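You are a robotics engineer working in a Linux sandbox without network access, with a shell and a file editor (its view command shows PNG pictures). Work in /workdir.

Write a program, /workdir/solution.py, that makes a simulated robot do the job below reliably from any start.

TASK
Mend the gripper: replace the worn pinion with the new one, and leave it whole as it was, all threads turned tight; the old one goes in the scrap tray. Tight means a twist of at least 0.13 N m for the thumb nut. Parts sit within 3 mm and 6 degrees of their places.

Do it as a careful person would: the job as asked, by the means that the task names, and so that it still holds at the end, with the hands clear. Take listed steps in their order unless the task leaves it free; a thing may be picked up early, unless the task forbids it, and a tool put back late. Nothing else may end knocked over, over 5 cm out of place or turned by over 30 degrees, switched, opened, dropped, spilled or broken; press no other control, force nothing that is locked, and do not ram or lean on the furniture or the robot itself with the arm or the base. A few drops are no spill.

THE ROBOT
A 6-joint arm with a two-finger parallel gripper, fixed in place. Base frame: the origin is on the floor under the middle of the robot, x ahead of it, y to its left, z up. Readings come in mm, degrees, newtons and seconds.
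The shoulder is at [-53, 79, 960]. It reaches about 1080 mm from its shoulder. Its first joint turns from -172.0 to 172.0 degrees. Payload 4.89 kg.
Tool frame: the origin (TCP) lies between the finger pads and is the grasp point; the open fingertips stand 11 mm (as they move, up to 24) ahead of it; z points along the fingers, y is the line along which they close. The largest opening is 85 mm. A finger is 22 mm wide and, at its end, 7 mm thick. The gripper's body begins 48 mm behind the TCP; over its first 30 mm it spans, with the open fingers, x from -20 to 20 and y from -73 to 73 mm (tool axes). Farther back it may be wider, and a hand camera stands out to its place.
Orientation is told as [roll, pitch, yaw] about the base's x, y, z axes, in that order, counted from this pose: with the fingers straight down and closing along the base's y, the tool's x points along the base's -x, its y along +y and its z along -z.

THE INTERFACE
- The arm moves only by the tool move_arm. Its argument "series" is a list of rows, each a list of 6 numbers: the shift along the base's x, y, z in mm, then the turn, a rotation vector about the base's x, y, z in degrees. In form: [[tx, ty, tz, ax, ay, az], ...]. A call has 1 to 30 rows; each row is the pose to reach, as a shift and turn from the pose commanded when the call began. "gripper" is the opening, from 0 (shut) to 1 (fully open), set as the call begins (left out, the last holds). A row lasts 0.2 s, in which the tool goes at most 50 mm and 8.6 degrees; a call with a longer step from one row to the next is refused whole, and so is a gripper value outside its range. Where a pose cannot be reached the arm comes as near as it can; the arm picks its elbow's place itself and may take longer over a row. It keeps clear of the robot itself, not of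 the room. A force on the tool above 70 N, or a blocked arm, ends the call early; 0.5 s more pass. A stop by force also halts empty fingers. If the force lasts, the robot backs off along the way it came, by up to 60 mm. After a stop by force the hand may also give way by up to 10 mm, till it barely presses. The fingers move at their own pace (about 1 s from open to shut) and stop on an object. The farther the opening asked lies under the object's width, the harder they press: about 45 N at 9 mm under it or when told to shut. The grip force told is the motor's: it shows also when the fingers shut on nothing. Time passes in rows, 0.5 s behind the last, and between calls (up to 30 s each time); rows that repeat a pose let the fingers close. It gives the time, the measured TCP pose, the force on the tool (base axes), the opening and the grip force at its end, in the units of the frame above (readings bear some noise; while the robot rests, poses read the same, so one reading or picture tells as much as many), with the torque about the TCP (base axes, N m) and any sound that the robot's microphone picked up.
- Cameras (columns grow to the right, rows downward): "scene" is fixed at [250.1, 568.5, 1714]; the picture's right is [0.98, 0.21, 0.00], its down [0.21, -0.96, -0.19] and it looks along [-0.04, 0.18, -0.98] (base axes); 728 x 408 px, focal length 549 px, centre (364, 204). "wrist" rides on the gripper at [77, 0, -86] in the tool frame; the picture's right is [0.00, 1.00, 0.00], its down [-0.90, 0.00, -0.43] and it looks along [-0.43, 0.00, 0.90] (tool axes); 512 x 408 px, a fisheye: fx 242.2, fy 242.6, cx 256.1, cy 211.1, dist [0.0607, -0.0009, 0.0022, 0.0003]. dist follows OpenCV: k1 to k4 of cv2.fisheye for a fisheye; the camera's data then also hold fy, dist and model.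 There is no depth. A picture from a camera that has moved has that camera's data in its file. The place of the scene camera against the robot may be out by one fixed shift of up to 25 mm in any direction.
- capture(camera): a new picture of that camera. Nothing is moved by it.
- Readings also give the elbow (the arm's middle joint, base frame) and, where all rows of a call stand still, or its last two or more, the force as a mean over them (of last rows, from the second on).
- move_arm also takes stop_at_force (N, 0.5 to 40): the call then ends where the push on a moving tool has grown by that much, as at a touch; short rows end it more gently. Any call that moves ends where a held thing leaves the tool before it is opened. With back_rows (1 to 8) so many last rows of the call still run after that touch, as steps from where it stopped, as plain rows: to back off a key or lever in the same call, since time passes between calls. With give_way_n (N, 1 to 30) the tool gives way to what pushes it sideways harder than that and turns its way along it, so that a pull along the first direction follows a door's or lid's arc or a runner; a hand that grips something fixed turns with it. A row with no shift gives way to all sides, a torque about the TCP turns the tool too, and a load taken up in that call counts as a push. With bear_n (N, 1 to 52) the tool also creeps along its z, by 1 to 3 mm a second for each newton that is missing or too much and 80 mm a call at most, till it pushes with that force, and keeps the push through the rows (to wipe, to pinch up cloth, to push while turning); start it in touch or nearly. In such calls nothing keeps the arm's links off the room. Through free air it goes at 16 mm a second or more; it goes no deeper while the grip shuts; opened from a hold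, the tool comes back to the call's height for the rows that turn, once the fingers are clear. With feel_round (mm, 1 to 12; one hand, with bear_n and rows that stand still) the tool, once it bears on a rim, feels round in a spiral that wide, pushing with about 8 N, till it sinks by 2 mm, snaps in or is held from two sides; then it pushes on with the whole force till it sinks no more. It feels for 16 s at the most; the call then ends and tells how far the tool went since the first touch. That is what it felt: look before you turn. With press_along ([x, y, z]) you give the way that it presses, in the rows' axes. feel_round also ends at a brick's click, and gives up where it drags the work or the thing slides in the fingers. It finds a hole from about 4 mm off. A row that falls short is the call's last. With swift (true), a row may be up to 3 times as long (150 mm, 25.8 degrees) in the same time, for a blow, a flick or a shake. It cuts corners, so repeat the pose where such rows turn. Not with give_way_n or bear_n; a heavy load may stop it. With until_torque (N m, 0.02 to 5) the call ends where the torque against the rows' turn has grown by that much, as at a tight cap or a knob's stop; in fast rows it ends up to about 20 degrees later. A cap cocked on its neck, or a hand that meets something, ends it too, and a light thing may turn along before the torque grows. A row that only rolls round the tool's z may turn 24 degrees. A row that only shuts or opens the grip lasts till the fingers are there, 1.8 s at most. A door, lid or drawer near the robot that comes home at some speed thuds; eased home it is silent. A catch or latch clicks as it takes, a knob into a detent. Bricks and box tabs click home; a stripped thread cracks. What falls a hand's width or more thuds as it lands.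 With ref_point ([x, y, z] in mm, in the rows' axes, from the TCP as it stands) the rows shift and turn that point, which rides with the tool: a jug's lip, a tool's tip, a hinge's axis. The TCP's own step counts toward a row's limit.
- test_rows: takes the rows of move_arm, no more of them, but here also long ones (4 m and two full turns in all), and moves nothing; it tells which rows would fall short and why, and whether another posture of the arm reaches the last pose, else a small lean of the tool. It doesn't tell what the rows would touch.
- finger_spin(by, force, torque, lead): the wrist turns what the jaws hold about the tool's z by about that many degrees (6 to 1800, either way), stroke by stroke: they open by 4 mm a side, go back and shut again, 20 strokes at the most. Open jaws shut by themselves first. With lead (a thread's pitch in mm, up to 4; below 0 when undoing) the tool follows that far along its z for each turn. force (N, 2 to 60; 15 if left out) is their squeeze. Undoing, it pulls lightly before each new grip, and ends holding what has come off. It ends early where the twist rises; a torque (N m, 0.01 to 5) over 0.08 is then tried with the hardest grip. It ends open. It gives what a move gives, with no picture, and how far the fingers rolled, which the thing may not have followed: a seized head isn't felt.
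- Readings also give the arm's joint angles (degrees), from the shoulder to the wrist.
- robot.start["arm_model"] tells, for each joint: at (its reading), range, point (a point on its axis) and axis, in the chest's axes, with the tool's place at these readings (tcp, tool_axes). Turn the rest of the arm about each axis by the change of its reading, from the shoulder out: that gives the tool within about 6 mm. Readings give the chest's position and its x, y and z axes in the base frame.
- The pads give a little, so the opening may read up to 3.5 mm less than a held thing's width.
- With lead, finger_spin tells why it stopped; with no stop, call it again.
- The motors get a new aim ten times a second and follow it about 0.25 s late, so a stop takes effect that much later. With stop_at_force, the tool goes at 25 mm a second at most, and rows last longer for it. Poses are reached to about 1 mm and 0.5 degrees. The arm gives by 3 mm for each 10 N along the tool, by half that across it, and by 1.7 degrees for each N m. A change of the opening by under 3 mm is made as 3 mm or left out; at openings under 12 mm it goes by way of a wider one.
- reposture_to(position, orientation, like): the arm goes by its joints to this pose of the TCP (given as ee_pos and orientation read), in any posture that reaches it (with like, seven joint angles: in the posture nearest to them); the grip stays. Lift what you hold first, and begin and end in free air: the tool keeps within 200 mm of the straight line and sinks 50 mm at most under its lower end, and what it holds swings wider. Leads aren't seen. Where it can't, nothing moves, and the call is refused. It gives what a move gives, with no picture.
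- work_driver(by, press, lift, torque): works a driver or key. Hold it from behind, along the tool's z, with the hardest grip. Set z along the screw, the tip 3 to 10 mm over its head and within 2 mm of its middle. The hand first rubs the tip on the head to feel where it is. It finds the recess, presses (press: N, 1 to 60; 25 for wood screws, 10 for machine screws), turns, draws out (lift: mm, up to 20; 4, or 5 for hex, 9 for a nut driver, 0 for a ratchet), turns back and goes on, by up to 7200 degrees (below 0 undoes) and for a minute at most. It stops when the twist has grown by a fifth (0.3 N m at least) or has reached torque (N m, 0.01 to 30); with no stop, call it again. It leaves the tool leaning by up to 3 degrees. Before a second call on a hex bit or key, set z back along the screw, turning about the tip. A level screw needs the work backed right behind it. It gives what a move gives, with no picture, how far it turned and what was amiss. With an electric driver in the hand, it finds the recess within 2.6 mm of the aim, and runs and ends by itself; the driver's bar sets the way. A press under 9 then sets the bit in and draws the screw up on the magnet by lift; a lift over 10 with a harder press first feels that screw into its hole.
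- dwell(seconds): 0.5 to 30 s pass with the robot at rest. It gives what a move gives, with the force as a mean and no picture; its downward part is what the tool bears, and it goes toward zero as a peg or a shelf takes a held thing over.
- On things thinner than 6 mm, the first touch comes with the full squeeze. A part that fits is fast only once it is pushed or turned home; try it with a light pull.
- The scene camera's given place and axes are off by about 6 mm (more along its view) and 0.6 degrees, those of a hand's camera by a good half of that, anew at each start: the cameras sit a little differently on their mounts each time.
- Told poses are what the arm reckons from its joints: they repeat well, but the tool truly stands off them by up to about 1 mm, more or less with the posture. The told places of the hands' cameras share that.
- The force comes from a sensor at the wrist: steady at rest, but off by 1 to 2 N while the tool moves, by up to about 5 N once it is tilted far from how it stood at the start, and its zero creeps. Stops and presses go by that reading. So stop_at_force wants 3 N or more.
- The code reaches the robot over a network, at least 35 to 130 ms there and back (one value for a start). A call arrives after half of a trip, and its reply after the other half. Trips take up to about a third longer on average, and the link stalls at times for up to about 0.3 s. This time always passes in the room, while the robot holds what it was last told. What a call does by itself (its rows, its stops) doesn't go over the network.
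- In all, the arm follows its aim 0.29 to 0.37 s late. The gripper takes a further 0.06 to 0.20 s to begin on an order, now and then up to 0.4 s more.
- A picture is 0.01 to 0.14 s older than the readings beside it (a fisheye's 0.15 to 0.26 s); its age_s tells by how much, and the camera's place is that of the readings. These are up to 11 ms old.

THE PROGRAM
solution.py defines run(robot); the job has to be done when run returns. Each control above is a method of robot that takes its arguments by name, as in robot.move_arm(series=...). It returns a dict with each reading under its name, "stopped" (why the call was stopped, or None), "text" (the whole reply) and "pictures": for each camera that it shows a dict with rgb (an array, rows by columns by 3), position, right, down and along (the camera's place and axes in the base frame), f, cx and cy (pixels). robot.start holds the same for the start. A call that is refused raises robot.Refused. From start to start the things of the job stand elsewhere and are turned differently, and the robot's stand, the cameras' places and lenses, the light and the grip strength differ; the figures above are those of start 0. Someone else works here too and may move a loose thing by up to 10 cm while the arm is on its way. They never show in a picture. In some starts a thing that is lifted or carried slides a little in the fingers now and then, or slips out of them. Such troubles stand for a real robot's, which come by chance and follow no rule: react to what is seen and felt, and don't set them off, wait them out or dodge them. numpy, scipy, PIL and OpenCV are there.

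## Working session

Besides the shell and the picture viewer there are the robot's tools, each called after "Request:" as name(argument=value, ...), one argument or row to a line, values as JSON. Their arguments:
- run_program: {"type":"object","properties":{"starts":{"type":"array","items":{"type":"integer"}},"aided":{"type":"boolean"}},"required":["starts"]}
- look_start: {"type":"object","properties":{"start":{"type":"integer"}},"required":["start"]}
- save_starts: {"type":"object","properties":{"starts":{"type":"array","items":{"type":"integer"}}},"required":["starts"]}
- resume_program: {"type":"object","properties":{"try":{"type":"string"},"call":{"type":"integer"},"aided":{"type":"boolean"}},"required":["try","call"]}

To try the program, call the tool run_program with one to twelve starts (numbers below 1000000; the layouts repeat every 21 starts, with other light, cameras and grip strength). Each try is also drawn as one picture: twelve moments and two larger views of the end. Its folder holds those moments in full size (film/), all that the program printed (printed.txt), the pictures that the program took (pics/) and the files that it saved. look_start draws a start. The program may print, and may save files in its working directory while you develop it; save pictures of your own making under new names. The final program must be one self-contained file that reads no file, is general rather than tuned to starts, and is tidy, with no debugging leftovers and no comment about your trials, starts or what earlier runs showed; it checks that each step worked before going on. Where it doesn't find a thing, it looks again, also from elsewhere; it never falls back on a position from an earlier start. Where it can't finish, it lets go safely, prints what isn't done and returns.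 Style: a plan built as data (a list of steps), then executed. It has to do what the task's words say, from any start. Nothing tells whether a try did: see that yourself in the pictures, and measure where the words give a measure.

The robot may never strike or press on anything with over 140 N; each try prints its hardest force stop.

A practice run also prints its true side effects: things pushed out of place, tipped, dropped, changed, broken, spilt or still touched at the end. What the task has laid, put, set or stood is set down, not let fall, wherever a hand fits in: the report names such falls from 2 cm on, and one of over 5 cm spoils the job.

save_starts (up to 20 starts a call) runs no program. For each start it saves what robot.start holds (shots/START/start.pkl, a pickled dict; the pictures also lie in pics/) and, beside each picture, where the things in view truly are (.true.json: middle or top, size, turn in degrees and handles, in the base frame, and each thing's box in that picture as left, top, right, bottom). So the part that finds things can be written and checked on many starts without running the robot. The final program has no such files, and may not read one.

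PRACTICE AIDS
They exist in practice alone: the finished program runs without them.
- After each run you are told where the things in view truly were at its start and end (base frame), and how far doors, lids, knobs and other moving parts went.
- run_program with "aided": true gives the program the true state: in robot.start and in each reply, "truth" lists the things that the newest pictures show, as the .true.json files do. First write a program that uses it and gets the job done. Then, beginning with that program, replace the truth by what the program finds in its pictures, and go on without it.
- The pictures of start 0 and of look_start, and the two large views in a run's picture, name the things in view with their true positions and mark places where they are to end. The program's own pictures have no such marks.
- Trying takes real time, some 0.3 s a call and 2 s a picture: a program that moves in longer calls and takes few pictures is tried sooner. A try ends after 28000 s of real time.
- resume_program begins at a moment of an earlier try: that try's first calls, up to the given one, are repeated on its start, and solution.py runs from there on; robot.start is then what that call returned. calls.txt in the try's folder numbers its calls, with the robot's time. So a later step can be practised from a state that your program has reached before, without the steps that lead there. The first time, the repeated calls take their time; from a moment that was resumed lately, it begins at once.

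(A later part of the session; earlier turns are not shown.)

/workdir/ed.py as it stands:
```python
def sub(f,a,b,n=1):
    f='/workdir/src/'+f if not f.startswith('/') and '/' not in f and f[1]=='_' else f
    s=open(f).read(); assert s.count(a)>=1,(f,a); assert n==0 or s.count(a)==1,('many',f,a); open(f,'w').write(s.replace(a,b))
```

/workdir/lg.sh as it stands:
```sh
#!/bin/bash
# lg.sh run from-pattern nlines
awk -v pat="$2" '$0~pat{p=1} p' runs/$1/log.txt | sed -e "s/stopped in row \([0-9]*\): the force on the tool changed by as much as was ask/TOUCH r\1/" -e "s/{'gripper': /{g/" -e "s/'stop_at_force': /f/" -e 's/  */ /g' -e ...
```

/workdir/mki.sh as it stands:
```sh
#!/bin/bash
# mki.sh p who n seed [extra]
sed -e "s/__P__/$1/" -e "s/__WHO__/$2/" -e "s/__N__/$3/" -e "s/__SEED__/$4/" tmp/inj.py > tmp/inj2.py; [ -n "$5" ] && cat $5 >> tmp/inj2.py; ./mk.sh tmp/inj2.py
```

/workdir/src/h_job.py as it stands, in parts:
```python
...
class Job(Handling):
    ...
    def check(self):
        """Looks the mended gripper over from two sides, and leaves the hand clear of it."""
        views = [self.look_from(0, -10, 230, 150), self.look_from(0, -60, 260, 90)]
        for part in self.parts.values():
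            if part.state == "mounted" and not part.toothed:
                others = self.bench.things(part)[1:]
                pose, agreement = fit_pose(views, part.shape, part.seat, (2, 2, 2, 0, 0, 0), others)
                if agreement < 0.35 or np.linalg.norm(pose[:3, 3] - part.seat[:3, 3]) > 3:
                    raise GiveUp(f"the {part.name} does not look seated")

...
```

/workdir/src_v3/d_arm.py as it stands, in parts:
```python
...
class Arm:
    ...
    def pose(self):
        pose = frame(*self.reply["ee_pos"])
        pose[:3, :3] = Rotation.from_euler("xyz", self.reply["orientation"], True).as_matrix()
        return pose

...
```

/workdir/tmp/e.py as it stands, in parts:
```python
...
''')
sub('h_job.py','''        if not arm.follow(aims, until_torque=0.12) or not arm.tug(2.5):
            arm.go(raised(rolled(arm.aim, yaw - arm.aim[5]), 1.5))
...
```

```bash
cd /workdir && ./lg.sh 024_start33 "INJECTED DROP worn" 75 | grep -v "pic [0-9]\| fit " | cut -c1-190; cat runs/024_start33/printed.txt | head; ls runs/024_start33 | grep -v pkl
```

```text
 435.8 ## INJECTED DROP worn pinion [298.2 757.9 918.0] [138. -13. 103.]
 436.9 #246 n2 {} [298.7 758.2 977.6] [-0.1 -0.2 -0.3] F [0.4 0.8 -0.1] Mz -0.01 w 31.7 
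 438.5 #247 n1 {g0} [298.6 758.0 977.6] [-0.2 -0.2 -0.3] F [0.31 1.01 -0.14] Mz 0.0 w 0.0 
 438.5 PRINT scrap worn pinion: it slipped out of the jaws; trying again
 440.0 #248 n1 {g30} [298.7 758.0 977.6] [-0.2 -0.2 -0.3] F [0.29 1.0 -0.14] Mz -0.01 w 29.9 
 441.8 #249 n5 {} [298.6 758.3 1047.6] [-0.1 -0.2 -0.3] F [-0.1 0.4 -0.1] Mz -0.01 w 29.9 
 445.1 #250 n7 {g76} [353.0 753.2 910.8] [0.2 0.1 -0.3] F [0.1 0.8 0.6] Mz 0.01 w 76.3 
 446.1 > still_there True tray loose [297.96 753.63 740.17 0. 0. 107.98] err [-0.04 1.63 0.67] dyaw -0.0 true [298. 752. 752.] y-72.0 t0 est t0
 447.9 #253 n3 {g76} [354.2 757.8 910.4] [0.2 0.2 -0.3] F [-0.6 0.5 -0.5] Mz 0.01 w 76.3 
 453.5 #256 n15 {g76} [278.8 759.7 908.0] [0.1 0.2 90.2] F [-1.0 1.2 -0.2] Mz 0.0 w 76.3 
 457.3 #259 n8 {g76} [278.6 759.6 908.0] [0.1 0.2 -29.9] F [-0.1 0.7 0.3] Mz 0.0 w 76.3 
 465.3 #262 n30 {g76} [313.2 759.9 876.5] [0.0 0.1 180.0] F [0.1 1.3 -0.2] Mz 0.02 w 76.3 
 466.3 #263 n1 {} [313.5 759.6 845.4] [0.0 0.1 179.9] F [-0.6 0.8 0.8] Mz 0.01 w 76.3 
 467.3 merit 1.26 tilt 0
 467.3 > examine True worn pinion loose [278.14 759.92 744.22 0. 0. -2.55] err [ 0.14 -0.08 0.72] dyaw -3.5 true [278. 760. 755.] y1.0 t0 est t0
 467.3 > find worn pinion loose [278.14 759.92 744.22 0. 0. -2.55] err [ 0.14 -0.08 0.72] dyaw -3.5 true [278. 760. 755.] y1.0 t0 est t0
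 470.7 #266 n4 {g28} [280.5 760.0 850.5] [0.1 -5.7 177.5] F [-0.4 0.8 0.1] Mz 0.04 w 28.8 
 471.8 > still_there True worn pinion loose [277.98 759.97 744.22 0. 0. -0.97] err [-0.02 -0.03 0.72] dyaw -2.0 true [278. 760. 755.] y1.0 t0 est t0
 471.8 > spot False new pinion lost [210.93 604.89 740.22 0. 0. -12.03] err [-0.07 -0.11 0.72] dyaw -0.2 true [211. 605. 751.] y91.0 t0 est t0
 473.8 #269 n1 {} [280.6 760.0 850.5] [0.1 -5.8 179.0] F [-0.1 1.3 -0.5] Mz 0.03 w 28.8 
 473.8 hold lean -6 cost 31 w 16 at [118. -10. -59.]
 474.9 #270 n2 {g28} [280.6 760.1 803.5] [0.2 -5.8 179.0] F [-0.8 1.1 0.6] Mz 0.04 w 28.8 
 477.1 #271 n7 {f7} [280.9 760.2 780.0] [0.1 -5.8 179.0] F [0.2 0.5 0.8] Mz 0.03 w 28.8 
 478.6 #272 n1 {g0} [280.9 760.1 780.3] [0.1 -5.7 179.0] F [-0.18 0.79 0.86] Mz 0.03 w 16.1 
 481.8 #275 n6 {} [280.8 759.8 810.9] [0.1 -5.7 179.0] F [-0.1 1.1 0.0] Mz 0.03 w 16.1 
 481.8 > seize worn pinion held [ -0.37 0.01 -36.18 0. 5.7 -180. ] err [-0.43 -0.2 0.36] dyaw 0.0 true [278. 760. 786.] y-1.0 t1 est t0
 483.7 #276 n5 {} [242.9 754.6 916.9] [-0.1 0.3 179.1] F [0.7 0.3 -1.0] Mz 0.0 w 16.1 
 484.7 > still_there True tray loose [296.04 753.74 740.17 0. 0. 107.06] err [-1.96 1.74 0.67] dyaw -0.9 true [298. 752. 752.] y-72.0 t0 est t0
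 486.9 #279 n6 {} [299.7 753.6 813.9] [0.1 -5.4 179.1] F [0.4 0.2 -0.1] Mz 0.02 w 16.1 
 488.0 > inspect worn pinion held [ -0.34 0.05 -36.42 0. 5.54 -180. ] err [-0.41 0.45 -0.79] dyaw 0.1 true [297. 753. 790.] y-1.0 t1 est t0
 490.2 #282 n1 {} [299.5 753.5 808.4] [0.1 -5.4 179.1] F [-0.5 1.4 -0.4] Mz 0.05 w 16.1 
 493.1 #283 n30 {f4} [299.8 753.7 780.1] [0.1 -5.4 179.1] F [0.5 0.7 0.4] Mz 0.04 w 16.1 TOUCH r12
 494.9 #284 n1 {g28} [299.8 753.7 780.0] [0.1 -5.4 179.1] F [0.59 0.41 0.04] Mz 0.03 w 28.8 
 494.9 > let_go worn pinion loose [296.71 753.63 743.81 -0.1 -0.13 -0.89] err [-1.31 -0.35 0.31] dyaw -0.9 true [298. 754. 755.] y0.0 t0 est t0
 496.0 #285 n2 {} [299.6 753.6 845.4] [0.1 -5.3 179.1] F [-0.8 1.0 -0.5] Mz 0.01 w 28.8 
 497.1 > still_there False worn pinion lost [296.71 753.63 743.81 -0.1 -0.13 -0.89] err [-1.31 -0.35 0.31] dyaw -0.9 true [298. 754. 755.] y0.0 t0 est t0
 498.8 #288 n3 {g76} [296.5 754.2 848.9] [0.1 0.0 -179.9] F [-0.8 0.1 0.7] Mz 0.0 w 75.9 
 501.4 #291 n2 {} [296.2 753.9 908.2] [0.1 0.0 -179.8] F [-0.5 0.6 0.6] Mz 0.0 w 75.9 
 504.5 #292 n12 {g76} [296.1 753.9 848.9] [0.0 0.2 0.0] F [-0.5 1.0 0.0] Mz 0.01 w 75.9 
 507.0 #295 n2 {} [296.1 753.8 908.0] [0.1 0.2 0.0] F [-0.3 0.5 0.5] Mz -0.01 w 75.9 
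 510.2 #296 n12 {g76} [296.1 753.8 848.5] [0.1 -0.1 -179.8] F [0.3 0.6 0.2] Mz 0.01 w 75.9 
 511.3 merit 1.20 tilt 0
 511.3 > examine True worn pinion loose [297.51 753.86 744.22 0. 0. 24.31] err [-0.49 -0.14 0.72] dyaw -1.4 true [298. 754. 755.] y0.0 t0 est t0
 515.1 #299 n2 {} [296.0 753.4 910.5] [0.1 -0.1 -179.9] F [-0.6 1.0 -0.3] Mz -0.02 w 75.9 
 516.6 #300 n4 {g76} [240.8 753.3 910.0] [0.1 -0.1 -179.9] F [0.0 0.9 -0.2] Mz 0.0 w 75.9 
 517.7 > still_there True tray loose [296.43 753.5 740.17 0. 0. 107.18] err [-1.57 1.5 0.67] dyaw -0.8 true [298. 752. 752.] y-72.0 t0 est t0
 519.4 #303 n3 {g76} [242.4 753.4 914.3] [0.1 -0.1 -179.9] F [-0.4 0.2 0.1] Mz -0.01 w 75.9 
 520.4 > still_there True worn pinion loose [297.18 754.12 744.22 0. 0. 25.65] err [-0.82 0.12 0.72] dyaw -0.1 true [298. 754. 755.] y0.0 t0 est t0
 520.4 == STEP ('put_in' 'new pinion')
 522.9 #306 n7 {g76} [155.2 604.4 910.4] [0.1 -0.1 -179.9] F [0.3 0.5 0.6] Mz 0.01 w 75.9 
unscrew left nut: it slipped out of the jaws; trying again
scrap worn pinion: it slipped out of the jaws; trying again
click_on right finger: it slipped out of the jaws; trying again
The gripper is mended, and the worn pinion lies in the scrap tray.
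clock 1025.4
calls.txt
film
film.png
log.txt
pics
printed.txt
solution.py
```

```bash
cd /workdir && python3 - <<'EOF'
from ed import sub
sub('h_job.py','''np.linalg.norm(pose[:3, 3] - part.seat[:3, 3]) > 3''','''np.abs(pose - part.seat)[:3, 3].max() > 3''')
EOF
./mki.sh 0.45 finger,nut,pinion,cover 1 d
```

```text
2027 solution.py
```

Request:
run_program(
  starts=[54,55,56,57,58,59,60,61,63,64,65,66],
  aided=true,
)

```text
start 54: the program ran to its end; ended at 1030 s after 615 calls; force stops 0; side effects: none; picture: runs/026_start54/film.png
truly, at the start (base frame, mm): new pinion middle [211.0, 605.0, 751.0], turned 91.0 degrees; gear cover middle [160.0, 770.0, 835.0], turned 0.0 degrees; thumb nut middle [82.0, 770.0, 850.0], turned 0.0 degrees; gripper finger middle [121.0, 770.0, 876.0], turned 0.0 degrees; thumb nut middle [238.0, 770.0, 850.0], turned 0.0 degrees; gripper finger middle [199.0, 770.0, 876.0], turned -180.0 degrees; scrap tray top [298.0, 752.0, 744.0], turned -72.0 degrees; scrap tray middle [298.0, 752.0, 752.0], turned -72.0 degrees
truly, at the end (base frame, mm): gear cover middle [160.0, 770.0, 835.0], turned 0.0 degrees; thumb nut middle [82.0, 770.0, 850.0], turned 48.0 degrees; gripper finger middle [122.0, 770.0, 876.0], turned 0.0 degrees; thumb nut middle [238.0, 770.0, 850.0], turned -66.0 degrees; gripper finger middle [198.0, 770.0, 876.0], turned 180.0 degrees; worn pinion middle [312.0, 744.0, 755.0], turned 30.0 degrees; scrap tray top [298.0, 752.0, 744.0], turned -72.0 degrees; scrap tray middle [298.0, 752.0, 752.0], turned -72.0 degrees; leaflet middle [80.0, 1011.0, 873.0], turned 15.0 degrees
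unscrew right nut: it slipped out of the jaws; trying again
put_in new pinion: it slipped out of the jaws; trying again
screw_on right nut: it slipped out of the jaws; trying again
click_on right finger: it slipped out of the jaws; trying again
The gripper is mended, and the worn pinion lies in the scrap tray.
clock 1030.2

start 55: the program ran to its end; ended at 332 s after 158 calls; force stops 0; side effects: none; picture: runs/026_start55/film.png
truly, at the start (base frame, mm): new pinion middle [89.0, 715.0, 751.0], turned -126.0 degrees; gear cover middle [260.0, 820.0, 835.0], turned 0.0 degrees; toothed slide middle [269.0, 825.0, 835.0], turned -180.0 degrees; thumb nut middle [182.0, 820.0, 850.0], turned 0.0 degrees; gripper finger middle [221.0, 820.0, 876.0], turned 0.0 degrees; thumb nut middle [338.0, 820.0, 850.0], turned 0.0 degrees; gripper finger middle [299.0, 820.0, 876.0], turned -180.0 degrees; scrap tray top [280.0, 713.0, 744.0], turned -7.0 degrees
truly, at the end (base frame, mm): new pinion middle [89.0, 715.0, 751.0], turned -126.0 degrees; gear cover middle [260.0, 820.0, 835.0], turned 0.0 degrees; toothed slide middle [251.0, 815.0, 835.0], turned 0.0 degrees; toothed slide middle [269.0, 825.0, 835.0], turned -180.0 degrees; thumb nut middle [182.0, 820.0, 850.0], turned 0.0 degrees; gripper finger middle [684.0, 959.0, 751.0], turned -82.0 degrees; thumb nut middle [338.0, 820.0, 850.0], turned 0.0 degrees; gripper finger middle [299.0, 820.0, 876.0], turned -180.0 degrees; scrap tray top [280.0, 713.0, 744.0], turned -7.0 degrees; leaflet middle [287.0, 1012.0, 873.0], turned 3.0 degrees; scrap tray middle [280.0, 713.0, 752.0], turned -7.0 degrees
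remove left finger: it slipped out of the jaws; trying again
Stopped: the left finger was not found. Not done: remove left finger; remove right finger; unscrew left nut; unscrew right nut; remove cover; scrap worn pinion; put_in new pinion; put_in cover; screw_on left nut; screw_on right nut; click_on left finger; click_on right finger; scrap worn pinion; check
clock 332.4

start 56: the program ran to its end; ended at 980 s after 548 calls; force stops 0; side effects: none; picture: runs/026_start56/film.png
truly, at the start (base frame, mm): new pinion middle [362.0, 494.0, 751.0], turned -82.0 degrees; gear cover middle [622.0, 467.0, 835.0], turned -45.0 degrees; thumb nut middle [567.0, 522.0, 850.0], turned -45.0 degrees; gripper finger middle [595.0, 494.0, 876.0], turned -45.0 degrees; thumb nut middle [677.0, 412.0, 850.0], turned -45.0 degrees; gripper finger middle [650.0, 439.0, 876.0], turned 135.0 degrees; scrap tray top [721.0, 212.0, 744.0], turned -45.0 degrees; scrap tray middle [721.0, 212.0, 752.0], turned -45.0 degrees
truly, at the end (base frame, mm): gear cover middle [622.0, 467.0, 835.0], turned -45.0 degrees; thumb nut middle [567.0, 522.0, 850.0], turned -158.0 degrees; gripper finger middle [595.0, 494.0, 876.0], turned -45.0 degrees; thumb nut middle [677.0, 412.0, 850.0], turned 72.0 degrees; gripper finger middle [649.0, 440.0, 876.0], turned 135.0 degrees; worn pinion middle [722.0, 214.0, 755.0], turned -45.0 degrees; scrap tray top [721.0, 212.0, 744.0], turned -45.0 degrees; leaflet middle [776.0, 695.0, 873.0], turned -46.0 degrees; scrap tray middle [721.0, 212.0, 752.0], turned -45.0 degrees; tennis ball middle [971.0, 364.0, 777.0], turned -27.0 degrees; blue dish middle [971.0, 364.0, 751.0], turned -27.0 degrees
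remove cover: it slipped out of the jaws; trying again
click_on right finger: it slipped out of the jaws; trying again
The gripper is mended, and the worn pinion lies in the scrap tray.
clock 980.3

start 57: the program ran to its end; ended at 783 s after 367 calls; force stops 0; side effects: none; picture: runs/026_start57/film.png
truly, at the start (base frame, mm): new pinion middle [25.0, 539.0, 751.0], turned -162.0 degrees; gear cover middle [160.0, 720.0, 835.0], turned 0.0 degrees; toothed slide middle [151.0, 715.0, 835.0], turned 0.0 degrees; toothed slide middle [169.0, 725.0, 835.0], turned -180.0 degrees; thumb nut middle [82.0, 720.0, 850.0], turned 0.0 degrees; gripper finger middle [121.0, 720.0, 876.0], turned 0.0 degrees; thumb nut middle [238.0, 720.0, 850.0], turned 0.0 degrees; gripper finger middle [199.0, 720.0, 876.0], turned -180.0 degrees; scrap tray top [183.0, 589.0, 744.0], turned 16.0 degrees
truly, at the end (base frame, mm): new pinion middle [26.0, 522.0, 751.0], turned -110.0 degrees; gear cover middle [75.0, 517.0, 760.0], turned -105.0 degrees; toothed slide middle [151.0, 715.0, 835.0], turned 0.0 degrees; toothed slide middle [169.0, 725.0, 835.0], turned 180.0 degrees; thumb nut middle [-20.0, 710.0, 747.0], turned 80.0 degrees; gripper finger middle [0.0, 800.0, 773.0], turned 1.0 degrees; thumb nut middle [340.0, 711.0, 747.0], turned 70.0 degrees; gripper finger middle [340.0, 800.0, 773.0], turned 180.0 degrees; worn pinion middle [160.0, 720.0, 826.0], turned 0.0 degrees; scrap tray top [200.0, 554.0, 744.0], turned 15.0 degrees; leaflet middle [94.0, 984.0, 873.0], turned -14.0 degrees; scrap tray middle [200.0, 554.0, 752.0], turned 15.0 degrees
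remove left finger: it slipped out of the jaws; trying again
remove cover: it slipped out of the jaws; trying again
Stopped: the cover was not found. Not done: remove cover; scrap worn pinion; put_in new pinion; put_in cover; screw_on left nut; screw_on right nut; click_on left finger; click_on right finger; scrap worn pinion; check
clock 783.2

start 58: the program ran to its end; ended at 922 s after 532 calls; force stops 0; side effects: none; picture: runs/026_start58/film.png
truly, at the start (base frame, mm): new pinion middle [317.0, 602.0, 751.0], turned -48.0 degrees; gear cover middle [210.0, 720.0, 835.0], turned 0.0 degrees; thumb nut middle [132.0, 720.0, 850.0], turned 0.0 degrees; gripper finger middle [171.0, 720.0, 876.0], turned 0.0 degrees; thumb nut middle [288.0, 720.0, 850.0], turned 0.0 degrees; gripper finger middle [249.0, 720.0, 876.0], turned -180.0 degrees; scrap tray top [460.0, 610.0, 744.0], turned 0.0 degrees
truly, at the end (base frame, mm): gear cover middle [210.0, 720.0, 835.0], turned 0.0 degrees; thumb nut middle [132.0, 720.0, 850.0], turned 140.0 degrees; gripper finger middle [172.0, 720.0, 876.0], turned 0.0 degrees; thumb nut middle [288.0, 720.0, 850.0], turned 36.0 degrees; gripper finger middle [249.0, 720.0, 876.0], turned 180.0 degrees; worn pinion middle [461.0, 610.0, 755.0], turned 0.0 degrees; scrap tray top [460.0, 610.0, 744.0], turned 0.0 degrees; leaflet middle [158.0, 985.0, 873.0], turned -2.0 degrees; scrap tray middle [460.0, 610.0, 752.0], turned 0.0 degrees
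scrap worn pinion: it slipped out of the jaws; trying again
The gripper is mended, and the worn pinion lies in the scrap tray.
clock 921.6

start 59: the program ran to its end; ended at 1062 s after 583 calls; force stops 0; side effects: none; picture: runs/026_start59/film.png
truly, at the start (base frame, mm): new pinion middle [585.0, 632.0, 751.0], turned 36.0 degrees; gear cover middle [728.0, 502.0, 835.0], turned -45.0 degrees; thumb nut middle [673.0, 557.0, 850.0], turned -45.0 degrees; gripper finger middle [701.0, 530.0, 876.0], turned -45.0 degrees; thumb nut middle [783.0, 447.0, 850.0], turned -45.0 degrees; gripper finger middle [756.0, 475.0, 876.0], turned 135.0 degrees; scrap tray top [676.0, 372.0, 744.0], turned -133.0 degrees; scrap tray middle [676.0, 372.0, 752.0], turned -133.0 degrees
truly, at the end (base frame, mm): gear cover middle [728.0, 503.0, 835.0], turned -45.0 degrees; thumb nut middle [673.0, 557.0, 850.0], turned 10.0 degrees; gripper finger middle [701.0, 530.0, 876.0], turned -45.0 degrees; thumb nut middle [783.0, 447.0, 850.0], turned -3.0 degrees; gripper finger middle [755.0, 475.0, 876.0], turned 135.0 degrees; worn pinion middle [679.0, 370.0, 755.0], turned -47.0 degrees; scrap tray top [680.0, 367.0, 744.0], turned -138.0 degrees; scrap tray middle [680.0, 367.0, 752.0], turned -138.0 degrees; leaflet middle [864.0, 790.0, 873.0], turned -38.0 degrees; tennis ball middle [960.0, 224.0, 777.0], turned -78.0 degrees; blue dish middle [960.0, 224.0, 751.0], turned -78.0 degrees
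remove right finger: it slipped out of the jaws; trying again
unscrew left nut: it did not come down on the place that was meant; trying again
remove cover: it slipped out of the jaws; trying again
scrap worn pinion: it slipped out of the jaws; trying again
put_in cover: it slipped out of the jaws; trying again
The gripper is mended, and the worn pinion lies in the scrap tray.
clock 1062.3

start 60: the program ran to its end; ended at 1224 s after 715 calls; force stops 6, the hardest at 391 N; side effects: pressed on station clutch with the arm or base; pressed on service bench with the arm or base; picture: runs/026_start60/film.png
truly, at the start (base frame, mm): new pinion middle [184.0, 684.0, 751.0], turned 79.0 degrees; gear cover middle [160.0, 820.0, 835.0], turned 0.0 degrees; thumb nut middle [82.0, 820.0, 850.0], turned 0.0 degrees; gripper finger middle [121.0, 820.0, 876.0], turned 0.0 degrees; thumb nut middle [238.0, 820.0, 850.0], turned 0.0 degrees; gripper finger middle [199.0, 820.0, 876.0], turned -180.0 degrees; scrap tray top [410.0, 710.0, 744.0], turned 0.0 degrees
truly, at the end (base frame, mm): new pinion middle [160.0, 820.0, 826.0], turned 77.0 degrees; gear cover middle [160.0, 820.0, 835.0], turned 0.0 degrees; toothed slide middle [151.0, 815.0, 835.0], turned 0.0 degrees; toothed slide middle [169.0, 825.0, 835.0], turned -180.0 degrees; thumb nut middle [82.0, 820.0, 850.0], turned 160.0 degrees; thumb nut middle [238.0, 820.0, 850.0], turned 34.0 degrees; gripper finger middle [279.0, 675.0, 773.0], turned 180.0 degrees; worn pinion middle [410.0, 711.0, 755.0], turned 1.0 degrees; scrap tray top [410.0, 710.0, 744.0], turned 0.0 degrees; leaflet middle [181.0, 1074.0, 873.0], turned -16.0 degrees; scrap tray middle [410.0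, 710.0, 752.0], turned 0.0 degrees
remove left finger: it slipped out of the jaws; trying again
scrap worn pinion: it slipped out of the jaws; trying again
screw_on left nut: it slipped out of the jaws; trying again
screw_on right nut: it slipped out of the jaws; trying again
click_on left finger: it slipped out of the jaws; trying again
click_on left finger: the arm was stopped on its way; trying again
click_on left finger: the arm was stopped on its way; trying again
click_on left finger: the arm was stopped on its way; trying again
click_on left finger: the arm was stopped on its way; trying again
click_on left finger: the arm was stopped on its way; trying again
click_on left finger: the arm was stopped on its way; trying again
click_on left finger: the arm was stopped on its way; trying again
click_on left finger: the arm was stopped on its way; trying again
Stopped: there were too many setbacks. Not done: click_on left finger; click_on right finger; scrap worn pinion; check
clock 1223.9

start 61: the program ran to its end; ended at 1342 s after 733 calls; force stops 0; side effects: none; picture: runs/026_start61/film.png
truly, at the start (base frame, mm): new pinion middle [80.0, 765.0, 751.0], turned 52.0 degrees; gear cover middle [160.0, 870.0, 835.0], turned 0.0 degrees; toothed slide middle [151.0, 865.0, 835.0], turned 0.0 degrees; toothed slide middle [169.0, 875.0, 835.0], turned -180.0 degrees; thumb nut middle [82.0, 870.0, 850.0], turned 0.0 degrees; gripper finger middle [121.0, 870.0, 876.0], turned 0.0 degrees; thumb nut middle [238.0, 870.0, 850.0], turned 0.0 degrees; gripper finger middle [199.0, 870.0, 876.0], turned -180.0 degrees; scrap tray top [317.0, 864.0, 744.0], turned -112.0 degrees
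truly, at the end (base frame, mm): gear cover middle [160.0, 870.0, 835.0], turned 0.0 degrees; thumb nut middle [82.0, 870.0, 850.0], turned 74.0 degrees; gripper finger middle [121.0, 870.0, 876.0], turned 0.0 degrees; thumb nut middle [238.0, 870.0, 850.0], turned 167.0 degrees; gripper finger middle [198.0, 870.0, 876.0], turned -180.0 degrees; worn pinion middle [315.0, 868.0, 757.0], turned -153.0 degrees; scrap tray top [317.0, 864.0, 744.0], turned -112.0 degrees; leaflet middle [111.0, 1127.0, 873.0], turned 15.0 degrees; scrap tray middle [317.0, 864.0, 752.0], turned -112.0 degrees; tennis ball middle [507.0, 845.0, 777.0], turned 9.0 degrees; blue dish middle [507.0, 845.0, 751.0], turned 9.0 degrees
remove left finger: it slipped out of the jaws; trying again
remove right finger: it slipped out of the jaws; trying again
remove cover: it slipped out of the jaws; trying again
scrap worn pinion: it slipped out of the jaws; trying again
put_in cover: it slipped out of the jaws; trying again
click_on right finger: it slipped out of the jaws; trying again
The gripper is mended, and the worn pinion lies in the scrap tray.
clock 1342.1

start 63: the program ran to its end; ended at 1318 s after 745 calls; force stops 0; side effects: none; picture: runs/026_start63/film.png
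truly, at the start (base frame, mm): new pinion middle [141.0, 609.0, 751.0], turned 129.0 degrees; gear cover middle [210.0, 770.0, 835.0], turned 0.0 degrees; thumb nut middle [132.0, 770.0, 850.0], turned 0.0 degrees; gripper finger middle [171.0, 770.0, 876.0], turned 0.0 degrees; thumb nut middle [288.0, 770.0, 850.0], turned 0.0 degrees; gripper finger middle [249.0, 770.0, 876.0], turned -180.0 degrees; scrap tray top [353.0, 766.0, 744.0], turned 94.0 degrees
truly, at the end (base frame, mm): gear cover middle [210.0, 770.0, 835.0], turned 0.0 degrees; thumb nut middle [132.0, 770.0, 850.0], turned 107.0 degrees; gripper finger middle [172.0, 770.0, 876.0], turned 0.0 degrees; thumb nut middle [288.0, 770.0, 850.0], turned 128.0 degrees; gripper finger middle [249.0, 770.0, 876.0], turned 180.0 degrees; worn pinion middle [353.0, 768.0, 755.0], turned 120.0 degrees; scrap tray top [353.0, 766.0, 744.0], turned 94.0 degrees; scrap tray middle [353.0, 766.0, 752.0], turned 94.0 degrees; leaflet middle [96.0, 1033.0, 873.0], turned 16.0 degrees
remove left finger: it slipped out of the jaws; trying again
remove right finger: it slipped out of the jaws; trying again
unscrew right nut: it slipped out of the jaws; trying again
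remove cover: it slipped out of the jaws; trying again
scrap worn pinion: it slipped out of the jaws; trying again
screw_on right nut: it slipped out of the jaws; trying again
click_on left finger: it slipped out of the jaws; trying again
click_on right finger: it slipped out of the jaws; trying again
The gripper is mended, and the worn pinion lies in the scrap tray.
clock 1318.0

start 64: the program ran to its end; ended at 1187 s after 706 calls; force stops 0; side effects: service pinion worn was dropped, not set down; picture: runs/026_start64/film.png
truly, at the start (base frame, mm): new pinion middle [25.0, 796.0, 751.0], turned 143.0 degrees; gear cover middle [210.0, 870.0, 835.0], turned 0.0 degrees; toothed slide middle [219.0, 875.0, 835.0], turned -180.0 degrees; thumb nut middle [132.0, 870.0, 850.0], turned 0.0 degrees; gripper finger middle [171.0, 870.0, 876.0], turned 0.0 degrees; thumb nut middle [288.0, 870.0, 850.0], turned 0.0 degrees; gripper finger middle [249.0, 870.0, 876.0], turned -180.0 degrees; scrap tray top [460.0, 760.0, 744.0], turned 0.0 degrees
truly, at the end (base frame, mm): gear cover middle [210.0, 870.0, 835.0], turned 0.0 degrees; thumb nut middle [132.0, 870.0, 850.0], turned 50.0 degrees; gripper finger middle [172.0, 870.0, 876.0], turned 0.0 degrees; thumb nut middle [288.0, 870.0, 850.0], turned 85.0 degrees; gripper finger middle [249.0, 870.0, 876.0], turned 180.0 degrees; worn pinion middle [460.0, 760.0, 756.0], turned -31.0 degrees; scrap tray top [460.0, 761.0, 744.0], turned 0.0 degrees; leaflet middle [137.0, 1106.0, 873.0], turned -2.0 degrees; scrap tray middle [460.0, 761.0, 752.0], turned 0.0 degrees
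remove right finger: it slipped out of the jaws; trying again
scrap worn pinion: it slipped out of the jaws; trying again
put_in new pinion: it slipped out of the jaws; trying again
screw_on right nut: it slipped out of the jaws; trying again
click_on left finger: it slipped out of the jaws; trying again
The gripper is mended, and the worn pinion lies in the scrap tray.
clock 1187.3

start 65: the program ran to its end; ended at 1115 s after 612 calls; force stops 0; side effects: none; picture: runs/026_start65/film.png
truly, at the start (base frame, mm): new pinion middle [246.0, 850.0, 751.0], turned 117.0 degrees; gear cover middle [310.0, 770.0, 835.0], turned 0.0 degrees; thumb nut middle [232.0, 770.0, 850.0], turned 0.0 degrees; gripper finger middle [271.0, 770.0, 876.0], turned 0.0 degrees; thumb nut middle [388.0, 770.0, 850.0], turned 0.0 degrees; gripper finger middle [349.0, 770.0, 876.0], turned -180.0 degrees; scrap tray top [560.0, 660.0, 744.0], turned 0.0 degrees
truly, at the end (base frame, mm): gear cover middle [310.0, 770.0, 835.0], turned 0.0 degrees; thumb nut middle [232.0, 770.0, 850.0], turned 152.0 degrees; gripper finger middle [272.0, 770.0, 876.0], turned 0.0 degrees; thumb nut middle [388.0, 770.0, 850.0], turned 31.0 degrees; gripper finger middle [348.0, 770.0, 876.0], turned -180.0 degrees; worn pinion middle [561.0, 663.0, 755.0], turned 0.0 degrees; scrap tray top [560.0, 660.0, 744.0], turned 0.0 degrees; leaflet middle [273.0, 1056.0, 873.0], turned 15.0 degrees; scrap tray middle [560.0, 660.0, 752.0], turned 0.0 degrees
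screw_on left nut: it slipped out of the jaws; trying again
click_on left finger: it slipped out of the jaws; trying again
click_on right finger: it slipped out of the jaws; trying again
The gripper is mended, and the worn pinion lies in the scrap tray.
clock 1114.3

start 66: the program ran to its end; ended at 1214 s after 691 calls; force stops 0; side effects: none; picture: runs/026_start66/film.png
truly, at the start (base frame, mm): new pinion middle [70.0, 689.0, 751.0], turned -178.0 degrees; gear cover middle [210.0, 820.0, 835.0], turned 0.0 degrees; toothed slide middle [219.0, 825.0, 835.0], turned -180.0 degrees; thumb nut middle [132.0, 820.0, 850.0], turned 0.0 degrees; gripper finger middle [171.0, 820.0, 876.0], turned 0.0 degrees; thumb nut middle [288.0, 820.0, 850.0], turned 0.0 degrees; gripper finger middle [249.0, 820.0, 876.0], turned -180.0 degrees; scrap tray top [372.0, 804.0, 744.0], turned -158.0 degrees
truly, at the end (base frame, mm): gear cover middle [210.0, 820.0, 835.0], turned 0.0 degrees; thumb nut middle [132.0, 820.0, 850.0], turned 50.0 degrees; gripper finger middle [172.0, 820.0, 876.0], turned 0.0 degrees; thumb nut middle [288.0, 820.0, 850.0], turned 99.0 degrees; gripper finger middle [248.0, 820.0, 876.0], turned 180.0 degrees; worn pinion middle [372.0, 804.0, 755.0], turned 54.0 degrees; scrap tray top [372.0, 804.0, 744.0], turned -158.0 degrees; leaflet middle [277.0, 1071.0, 873.0], turned -3.0 degrees; scrap tray middle [372.0, 804.0, 752.0], turned -158.0 degrees; tennis ball middle [562.0, 777.0, 777.0], turned 23.0 degrees; blue dish middle [562.0, 777.0, 751.0], turned 23.0 degrees
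remove left finger: it slipped out of the jaws; trying again
put_in cover: it slipped out of the jaws; trying again
screw_on left nut: it slipped out of the jaws; trying again
click_on left finger: it slipped out of the jaws; trying again
click_on right finger: it slipped out of the jaws; trying again
The gripper is mended, and the worn pinion lies in the scrap tray.
clock 1214.2
```

```bash
cd /workdir && ./lg.sh 026_start60 "STEP..'click_on', 'left finger" 80 | grep -v "pic [0-9]\| fit " | cut -c1-200 | sed -n '8,62p'
```

```text
1026.4 #600 n1 {g0} [14.4 891.6 769.7] [0.1 -0.2 0.2] F [-0.81 0.99 0.12] Mz 0.03 w 22.1 
1029.0 #603 n4 {} [14.3 891.3 787.6] [0.1 -0.2 0.2] F [-1.3 1.0 -0.9] Mz 0.01 w 22.1 
1029.0 > seize left finger held [ 0.54 0.07 -28.92 0. 0.14 -0. ] err [0.91 0.37 0.68] dyaw 0.2 true [ 15. 891. 791.] y0.0 t0 est t0
1031.1 #604 n6 {} [67.3 855.4 915.0] [0.1 -0.2 0.2] F [-0.7 1.0 -0.8] Mz 0.03 w 22.1 
1032.2 #605 n2 {g38} [119.5 819.8 914.8] [0.2 -0.1 0.2] F [-0.7 1.0 0.2] Mz 0.02 w 38.4 
1032.2 ## INJECTED DROP left finger [119.5 819.8 914.8] [-41. -0. 99.]
1033.4 #606 n2 {} [119.7 819.8 975.0] [0.1 -0.2 0.2] F [-0.6 0.7 -0.1] Mz 0.01 w 38.4 
1034.9 #607 n1 {g0} [119.7 819.8 975.1] [0.1 -0.2 0.2] F [-0.64 0.73 -0.33] Mz 0.0 w 0.0 
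1034.9 !! insert left finger Slipped('it slipped out of the jaws')
1034.9 PRINT click_on left finger: it slipped out of the jaws; trying again
1036.4 #608 n1 {g30} [119.7 819.8 975.0] [0.1 -0.2 0.2] F [-0.66 0.75 -0.3] Mz 0.01 w 30.0 
1038.2 #609 n5 {} [119.5 819.8 1044.4] [0.1 -0.2 0.2] F [-0.6 0.9 0.2] Mz 0.01 w 30.0 
1040.8 #610 n6 {g76} [175.5 820.4 951.0] [-0.2 0.2 0.2] F [-0.7 0.8 0.2] Mz 0.03 w 76.1 
1048.1 #613 n18 {g76} [68.2 905.2 873.3] [-0.1 0.1 89.7] F [-0.8 0.8 0.3] Mz 0.04 w 76.1 
1050.9 #616 n2 {} [68.0 905.2 928.4] [-0.5 -2.2 89.8] F [-0.5 0.9 -0.4] Mz -0.01 w 76.1 
1056.6 #617 n25 {g76} [68.5 939.8 845.5] [3.8 5.2 -60.0] F [-0.4 1.1 0.1] Mz 0.0 w 76.1 
1059.0 #620 n2 {} [68.4 939.8 911.2] [6.1 7.3 -59.8] F [-0.7 0.4 -0.6] Mz -0.04 w 76.1 
1063.4 #621 n18 {g76} [68.2 939.6 845.4] [-2.4 6.3 -120.2] F [-0.9 0.8 -0.1] Mz 0.02 w 76.1 
1064.4 merit 1.72 tilt 107
1064.4 > examine True left finger loose [ 37.61 947.26 757.67 24.57 104.14 166.73] err [ 0.6 -0.06 0.98] dyaw 179.7 true [ 68. 940. 748.] y-13.0 t107 est t107
1064.4 > find left finger loose [ 37.61 947.26 757.67 24.57 104.14 166.73] err [ 0.6 -0.06 0.98] dyaw 179.7 true [ 68. 940. 748.] y-13.0 t107 est t107
1077.4 #624 n30 {g46} [57.8 938.6 845.6] [-25.8 -25.9 64.8] F [-1.8 -0.3 -0.1] Mz -0.02 w 46.1 
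1079.7 #625 n8 {} [55.5 938.2 837.8] [0.1 -43.9 14.7] F [-1.9 -0.3 0.1] Mz 0.01 w 46.1 
1080.8 > still_there True left finger loose [ 37.61 947.26 757.67 24.57 104.14 166.73] err [ 0.6 -0.06 0.98] dyaw 179.7 true [ 68. 940. 748.] y-13.0 t107 est t107
1082.1 #628 n1 {} [55.6 938.1 837.7] [0.1 -43.9 14.8] F [-2.04 -0.26 0.28] Mz 0.0 w 46.1 
1082.1 hold lean -44 cost 129 w 33 rough at [-92. 120. -67.]
1083.0 #629 n1 {g46} [55.6 938.0 802.9] [0.0 -43.9 14.8] F [-1.8 -0.5 -0.2] Mz 0.02 w 46.1 
1085.6 #630 n9 {f7} [55.4 938.0 768.0] [0.1 -43.9 14.8] F [-2.0 -0.5 0.0] Mz 0.03 w 46.1 
1087.1 #631 n1 {g0} [55.9 938.5 768.3] [0.1 -43.9 14.8] F [-2.37 -0.48 0.13] Mz 0.01 w 22.1 
1088.6 #632 n4 {} [55.8 938.3 785.6] [0.1 -43.9 14.8] F [-2.4 -0.2 -0.7] Mz -0.03 w 22.1 
1088.6 > seize left finger held [-18.47 13.48 3.03 106.43 94.95 98.98] err [-1.57 -1.99 0.28] dyaw 151.7 true [ 70. 942. 766.] y15.0 t107 est t107
1090.9 #633 n7 {} [-32.6 913.7 802.0] [0.1 -43.9 14.8] F [-2.5 -0.4 0.0] Mz -0.02 w 22.1 
1093.1 #636 n1 {} [-32.2 913.7 796.3] [0.1 -43.9 14.8] F [-2.2 -0.6 -0.4] Mz 0.03 w 22.1 
1096.3 #637 n30 {f4} [-32.0 913.7 767.9] [0.1 -43.9 14.8] F [-1.6 -0.4 0.5] Mz 0.04 w 22.1 TOUCH r13
1097.8 #638 n1 {g46} [-32.0 913.7 768.0] [0.1 -43.9 14.8] F [-1.77 -0.48 0.09] Mz 0.03 w 46.1 
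1097.8 > let_go left finger loose [-50.35 922.78 757.29 24.78 104.13 166.68] err [-1.37 -1.59 0.58] dyaw 152.7 true [-18. 917. 748.] y14.0 t107 est t107
1098.9 #639 n2 {} [-32.1 913.7 832.9] [0.1 -43.9 14.8] F [-2.1 -0.5 0.3] Mz 0.01 w 46.1 
1100.0 #640 n1 {} [-32.1 913.8 845.7] [0.1 -43.9 14.8] F [-2.4 -0.4 -0.3] Mz 0.0 w 46.1 
1104.9 #641 n18 {g76} [-19.8 915.4 845.4] [0.0 -2.1 89.9] F [-0.6 1.1 0.0] Mz 0.01 w 76.1 
1108.5 #644 n8 {g76} [-19.9 915.3 845.3] [1.7 0.9 -30.0] F [-0.5 0.7 -0.3] Mz 0.01 w 76.1 
1110.7 #647 n1 {} [-19.6 915.3 861.0] [2.4 1.1 -29.9] F [-0.8 0.6 0.0] Mz 0.01 w 76.1 
1114.2 #648 n14 {g76} [-19.9 915.3 844.7] [-1.7 1.0 -149.7] F [-0.7 1.1 -0.1] Mz 0.04 w 76.1 
1115.3 merit 1.77 tilt 107
1115.3 > examine True left finger loose [ -48.3 909.61 757.67 -26.4 103.69 -165.71] err [0.57 0.47 0.98] dyaw -179.7 true [-18. 917. 748.] y14.0 t107 est t107
1123.3 #651 n5 {g34} [-35.7 913.4 843.3] [-1.6 0.4 -165.5] F [-0.4 0.7 0.0] Mz 0.04 w 34.1 
1124.4 > still_there True left finger loose [ -48.3 909.61 757.67 -26.4 103.69 -165.71] err [0.57 0.47 0.98] dyaw -179.7 true [-18. 917. 748.] y14.0 t107 est t107
1125.5 #654 n1 {} [-35.7 913.4 843.2] [-1.6 0.4 -165.5] F [-0.46 0.9 0.0] Mz 0.04 w 34.1 
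1125.5 hold lean 0 cost 75 w 21 at [-178. 97. -67.]
1126.6 #655 n2 {g34} [-35.3 912.5 802.6] [-0.5 -0.1 -165.5] F [-0.3 0.5 -0.4] Mz 0.05 w 34.1 
1129.0 #656 n8 {f7} [-35.4 912.9 773.6] [0.0 0.1 -165.5] F [-0.8 0.6 0.4] Mz 0.03 w 34.1 
1130.5 #657 n1 {g0} [-35.4 912.9 773.7] [0.0 0.1 -165.5] F [-0.82 0.91 0.38] Mz 0.04 w 22.1 
1133.2 #660 n4 {} [-35.5 913.2 791.7] [0.0 0.1 -165.5] F [-0.7 1.1 -0.5] Mz 0.01 w 22.1 
1133.2 > seize left finger held [ 13.58 0.2 -16.07 -0. -106.93 -0. ] err [ 0.29 -0.4 1.01] dyaw -179.5 true [-18. 918. 766.] y14.0 t107 est t107
1135.3 #661 n6 {} [-57.5 866.3 807.8] [0.1 0.0 -165.5] F [-0.6 0.8 -0.3] Mz 0.04 w 22.1 
1136.4 > inspect left finger held [ 13.6 0.18 -16.19 -0. -106.42 -0. ] err [0.11 0.58 1.04] dyaw -179.6 true [-40. 870. 782.] y14.0 t107 est t106
```

View /workdir/runs/026_start60/film.png

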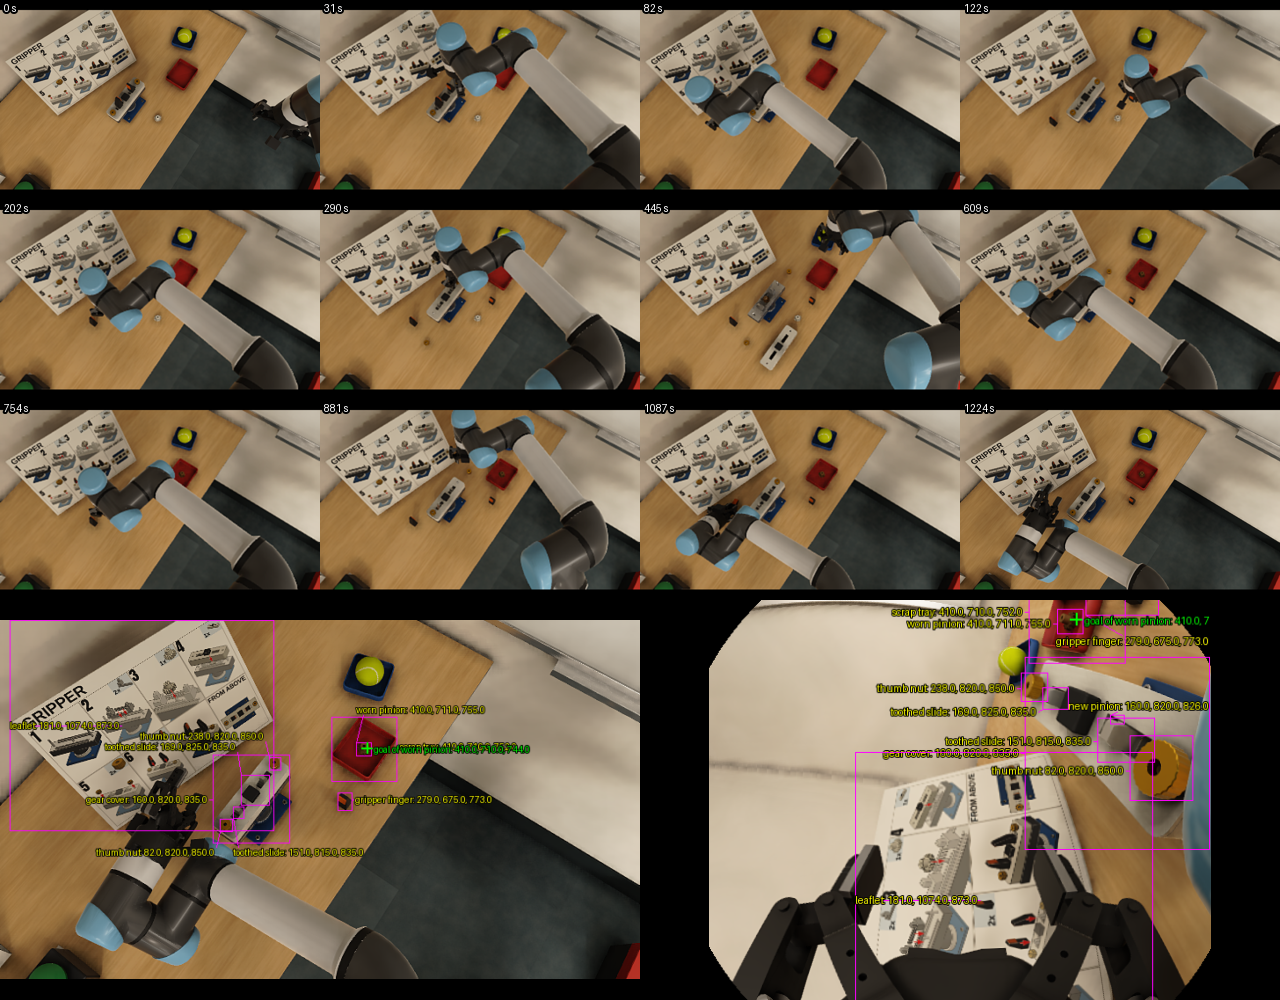

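```bash
cd /workdir && ./lg.sh 026_start60 "1136.4" 200 | grep -v "pic [0-9]\| fit " | cut -c1-210 | head -48; grep -n "^6[6-9][0-9]\|^ *6[6-9][0-9]" runs/026_start60/calls.txt | head -5
```

```text
1136.4 > inspect left finger held [ 13.6 0.18 -16.19 -0. -106.42 -0. ] err [0.11 0.58 1.04] dyaw -179.6 true [-40. 870. 782.] y14.0 t107 est t106
1137.8 #664 n1 {} [-57.7 866.0 801.7] [-0.2 -0.6 -165.5] F [-0.7 0.8 -0.2] Mz 0.03 w 22.1 
1141.0 #665 n30 {f4} [-57.7 866.1 774.0] [-0.2 -0.3 -165.5] F [-0.7 1.2 0.7] Mz 0.06 w 22.1 TOUCH r13
1142.3 #666 n1 {g34} [-57.7 866.1 774.0] [0.0 -0.6 -165.5] F [-0.55 0.91 0.59] Mz 0.06 w 34.3 
1142.3 > let_go left finger loose [ -70.91 862.56 757.88 -26.83 103.29 -165.23] err [-0.04 0.57 1.35] dyaw -179.2 true [-40. 870. 748.] y14.0 t107 est t107
1143.4 #667 n2 {} [-57.1 865.7 839.0] [-0.1 -0.6 -165.5] F [-0.6 1.2 -0.1] Mz 0.02 w 34.3 
1144.5 #668 n1 {} [-57.5 865.9 857.1] [-0.1 -0.6 -165.5] F [-0.8 1.0 0.3] Mz 0.01 w 34.3 
1149.0 #669 n16 {g76} [-39.3 870.8 846.3] [0.3 -0.3 90.0] F [-0.5 0.5 0.4] Mz 0.03 w 76.1 
1152.6 #672 n8 {g76} [-39.3 870.9 846.2] [0.3 -0.2 -30.0] F [-1.0 0.4 0.4] Mz 0.03 w 76.1 
1154.9 #675 n1 {} [-39.5 870.3 859.4] [0.3 -0.2 -29.9] F [-0.6 0.9 -0.2] Mz 0.02 w 76.1 
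1158.4 #676 n14 {g76} [-39.6 870.5 845.9] [0.3 -0.3 -150.0] F [-0.5 0.9 0.3] Mz 0.03 w 76.1 
1159.5 merit 1.77 tilt 107
1159.5 > examine True left finger loose [ -70.73 862.97 757.67 -26.51 103.66 -165.65] err [0.13 0.87 0.98] dyaw -179.7 true [-40. 870. 748.] y14.0 t107 est t107
1168.7 #679 n9 {g34} [-46.0 869.3 839.9] [0.2 -36.4 -165.7] F [-0.3 2.4 1.2] Mz 0.25 w 33.6 
1169.8 dwell [-46.0 869.3 839.7] [0.2 -36.4 -165.6] [-0.5 2.5 1.3] [-0.19 -0.13 0.26]
1169.8 > still_there True left finger loose [ -70.73 862.97 757.67 -26.51 103.66 -165.65] err [0.13 0.87 0.98] dyaw -179.7 true [-40. 870. 748.] y14.0 t107 est t107
1171.0 #682 n1 {} [-46.0 869.3 839.8] [0.2 -36.4 -165.6] F [-0.4 2.3 1.32] Mz 0.25 w 33.6 
1171.0 hold lean -36 cost 6 w 21 at [-200. 51. -67.]
1171.9 #683 n1 {g34} [-46.2 869.2 802.9] [0.3 -36.5 -165.6] F [-0.1 2.5 0.7] Mz 0.26 w 33.6 
1172.8 #684 n1 {} [-45.9 869.0 803.6] [0.0 -36.0 -165.5] F [-0.4 2.2 1.1] Mz 0.21 w 33.6 
1175.3 #685 n9 {f7} [-46.1 868.8 769.5] [0.0 -36.0 -165.5] F [-0.2 2.7 1.0] Mz 0.25 w 33.6 
1176.7 #686 n1 {g0} [-46.1 868.7 769.6] [0.0 -36.0 -165.5] F [-0.47 2.34 1.16] Mz 0.21 w 22.1 
1177.7 dwell [-46.1 868.7 769.6] [0.0 -36.0 -165.5] [-0.3 2.4 1.3] [-0.19 -0.09 0.22]
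1179.4 #689 n4 {} [-46.3 868.6 787.5] [0.0 -36.0 -165.5] F [-0.1 2.6 0.3] Mz 0.21 w 22.1 
1179.4 > seize left finger held [ 13.75 0.06 -24.5 -0. -70.89 -0. ] err [-0.15 0.13 1.13] dyaw 179.5 true [-40. 870. 766.] y15.0 t107 est t107
1183.5 #690 n16 {} [-57.8 865.7 798.3] [-0.3 66.0 -166.1] F [-2.8 -0.8 0.0] Mz 0.03 w 22.1 
1184.5 > inspect left finger held [ 13.63 0.04 -24.35 -0. -70.79 -0. ] err [0.22 0.17 0.82] dyaw 0.2 true [-40. 870. 808.] y-166.0 t5 est t5
1186.0 #693 n1 {} [-57.8 866.0 791.7] [-0.3 66.0 -166.0] F [-2.8 -0.7 0.2] Mz 0.02 w 22.1 
1189.4 #694 n30 {f4} [-57.7 866.0 763.5] [-0.6 66.3 -166.4] F [-2.9 -0.5 1.2] Mz 0.0 w 22.1 TOUCH r14
1190.7 #695 n1 {g34} [-57.6 866.0 763.6] [-0.1 65.8 -165.9] F [-2.78 -0.73 0.66] Mz 0.02 w 34.3 
1190.7 > let_go left finger loose [ -41.4 870.16 741.24 -0.86 4.42 -165.84] err [2.17 0.42 1.21] dyaw 0.2 true [-42. 870. 773.] y-166.0 t0 est t4
1191.9 #696 n2 {} [-57.4 866.2 828.1] [-0.3 65.8 -165.9] F [-2.8 -0.6 0.1] Mz -0.01 w 34.3 
1192.9 #697 n1 {} [-57.8 865.8 844.7] [-0.3 65.9 -166.0] F [-2.7 -0.6 0.2] Mz -0.01 w 34.3 
1195.3 #698 n25 {g76} [-22.7 896.3 817.0] [-78.7 56.9 114.3] F [108.6 144.2 124.1] Mz -0.84 w 15.1 the wrist leant on something up to 428 N | hardest press of base trunk or arm so far: 378 N
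1195.3 !! examine left finger Setback('the arm was stopped on its way')
1195.3 PRINT click_on left finger: the arm was stopped on its way; trying again
1198.0 #699 n1 {g30} [2.3 898.2 880.7] [-83.3 40.0 117.3] F [73.15 19.11 39.91] Mz -0.34 w 26.9 the forearm leant on something up to 474 N | hardest press of base trunk or arm so far: 433 N 
1199.5 #700 n8 {} [2.8 867.9 916.2] [-94.0 23.6 118.3] F [-4.1 -0.8 0.1] Mz -0.24 w 30.0 the forearm leant on something up to 67 N | hardest press of base trunk or arm so far: 433 N | stops 
1199.5 PRINT click_on left finger: the arm was stopped on its way; trying again
1200.6 #701 n1 {g40} [2.9 867.8 916.5] [-94.2 23.5 118.3] F [-3.72 -0.58 0.05] Mz -0.22 w 40.1 the forearm leant on something up to 11 N | hardest press of base trunk or arm so far: 433 N | 
1202.4 #702 n5 {} [3.0 867.2 985.6] [-94.3 23.7 118.2] F [-3.7 -0.7 -0.4] Mz -0.24 w 40.1 the forearm leant on something up to 7 N | hardest press of base trunk or arm so far: 433 N | stops 
1205.8 #703 n16 {g76} [29.5 893.1 1057.3] [-86.3 24.0 124.1] F [3.6 3.6 10.3] Mz 0.11 w 72.0 out of reach approached as far as the arm can: row 2 (row 2: the arm | hardest press of base trun
1205.8 !! find left finger Setback('the arm was stopped on its way')
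1205.8 PRINT click_on left finger: the arm was stopped on its way; trying again
1207.1 #704 n1 {g82} [51.6 913.5 1064.6] [-82.0 14.9 112.9] F [31.45 81.9 102.95] Mz -0.48 w 64.1 hardest press of base trunk or arm so far: 433 N | stops so far: 5 the hardest at 391 N | st
1207.7 #705 n5 {} [57.9 919.0 1055.9] [-81.3 14.7 111.4] F [13.3 22.8 14.9] Mz -1.03 w 65.5 hardest press of base trunk or arm so far: 433 N | stops so far: 6 the hardest at 391 N | stopped 
1207.7 PRINT click_on left finger: the arm was stopped on its way; trying again
1209.3 #706 n1 {g76} [73.6 913.6 1055.6] [-83.9 11.0 103.6] F [3.83 48.91 -6.4] Mz -1.72 w 72.7 hardest press of base trunk or arm so far: 433 N | stops so far: 7 the hardest at 391 N | stop
660:660 1133.2 s move_arm
661:661 1135.3 s move_arm
662:662 1136.4 s dwell
663:663 1136.4 s capture
664:664 1137.8 s move_arm
```

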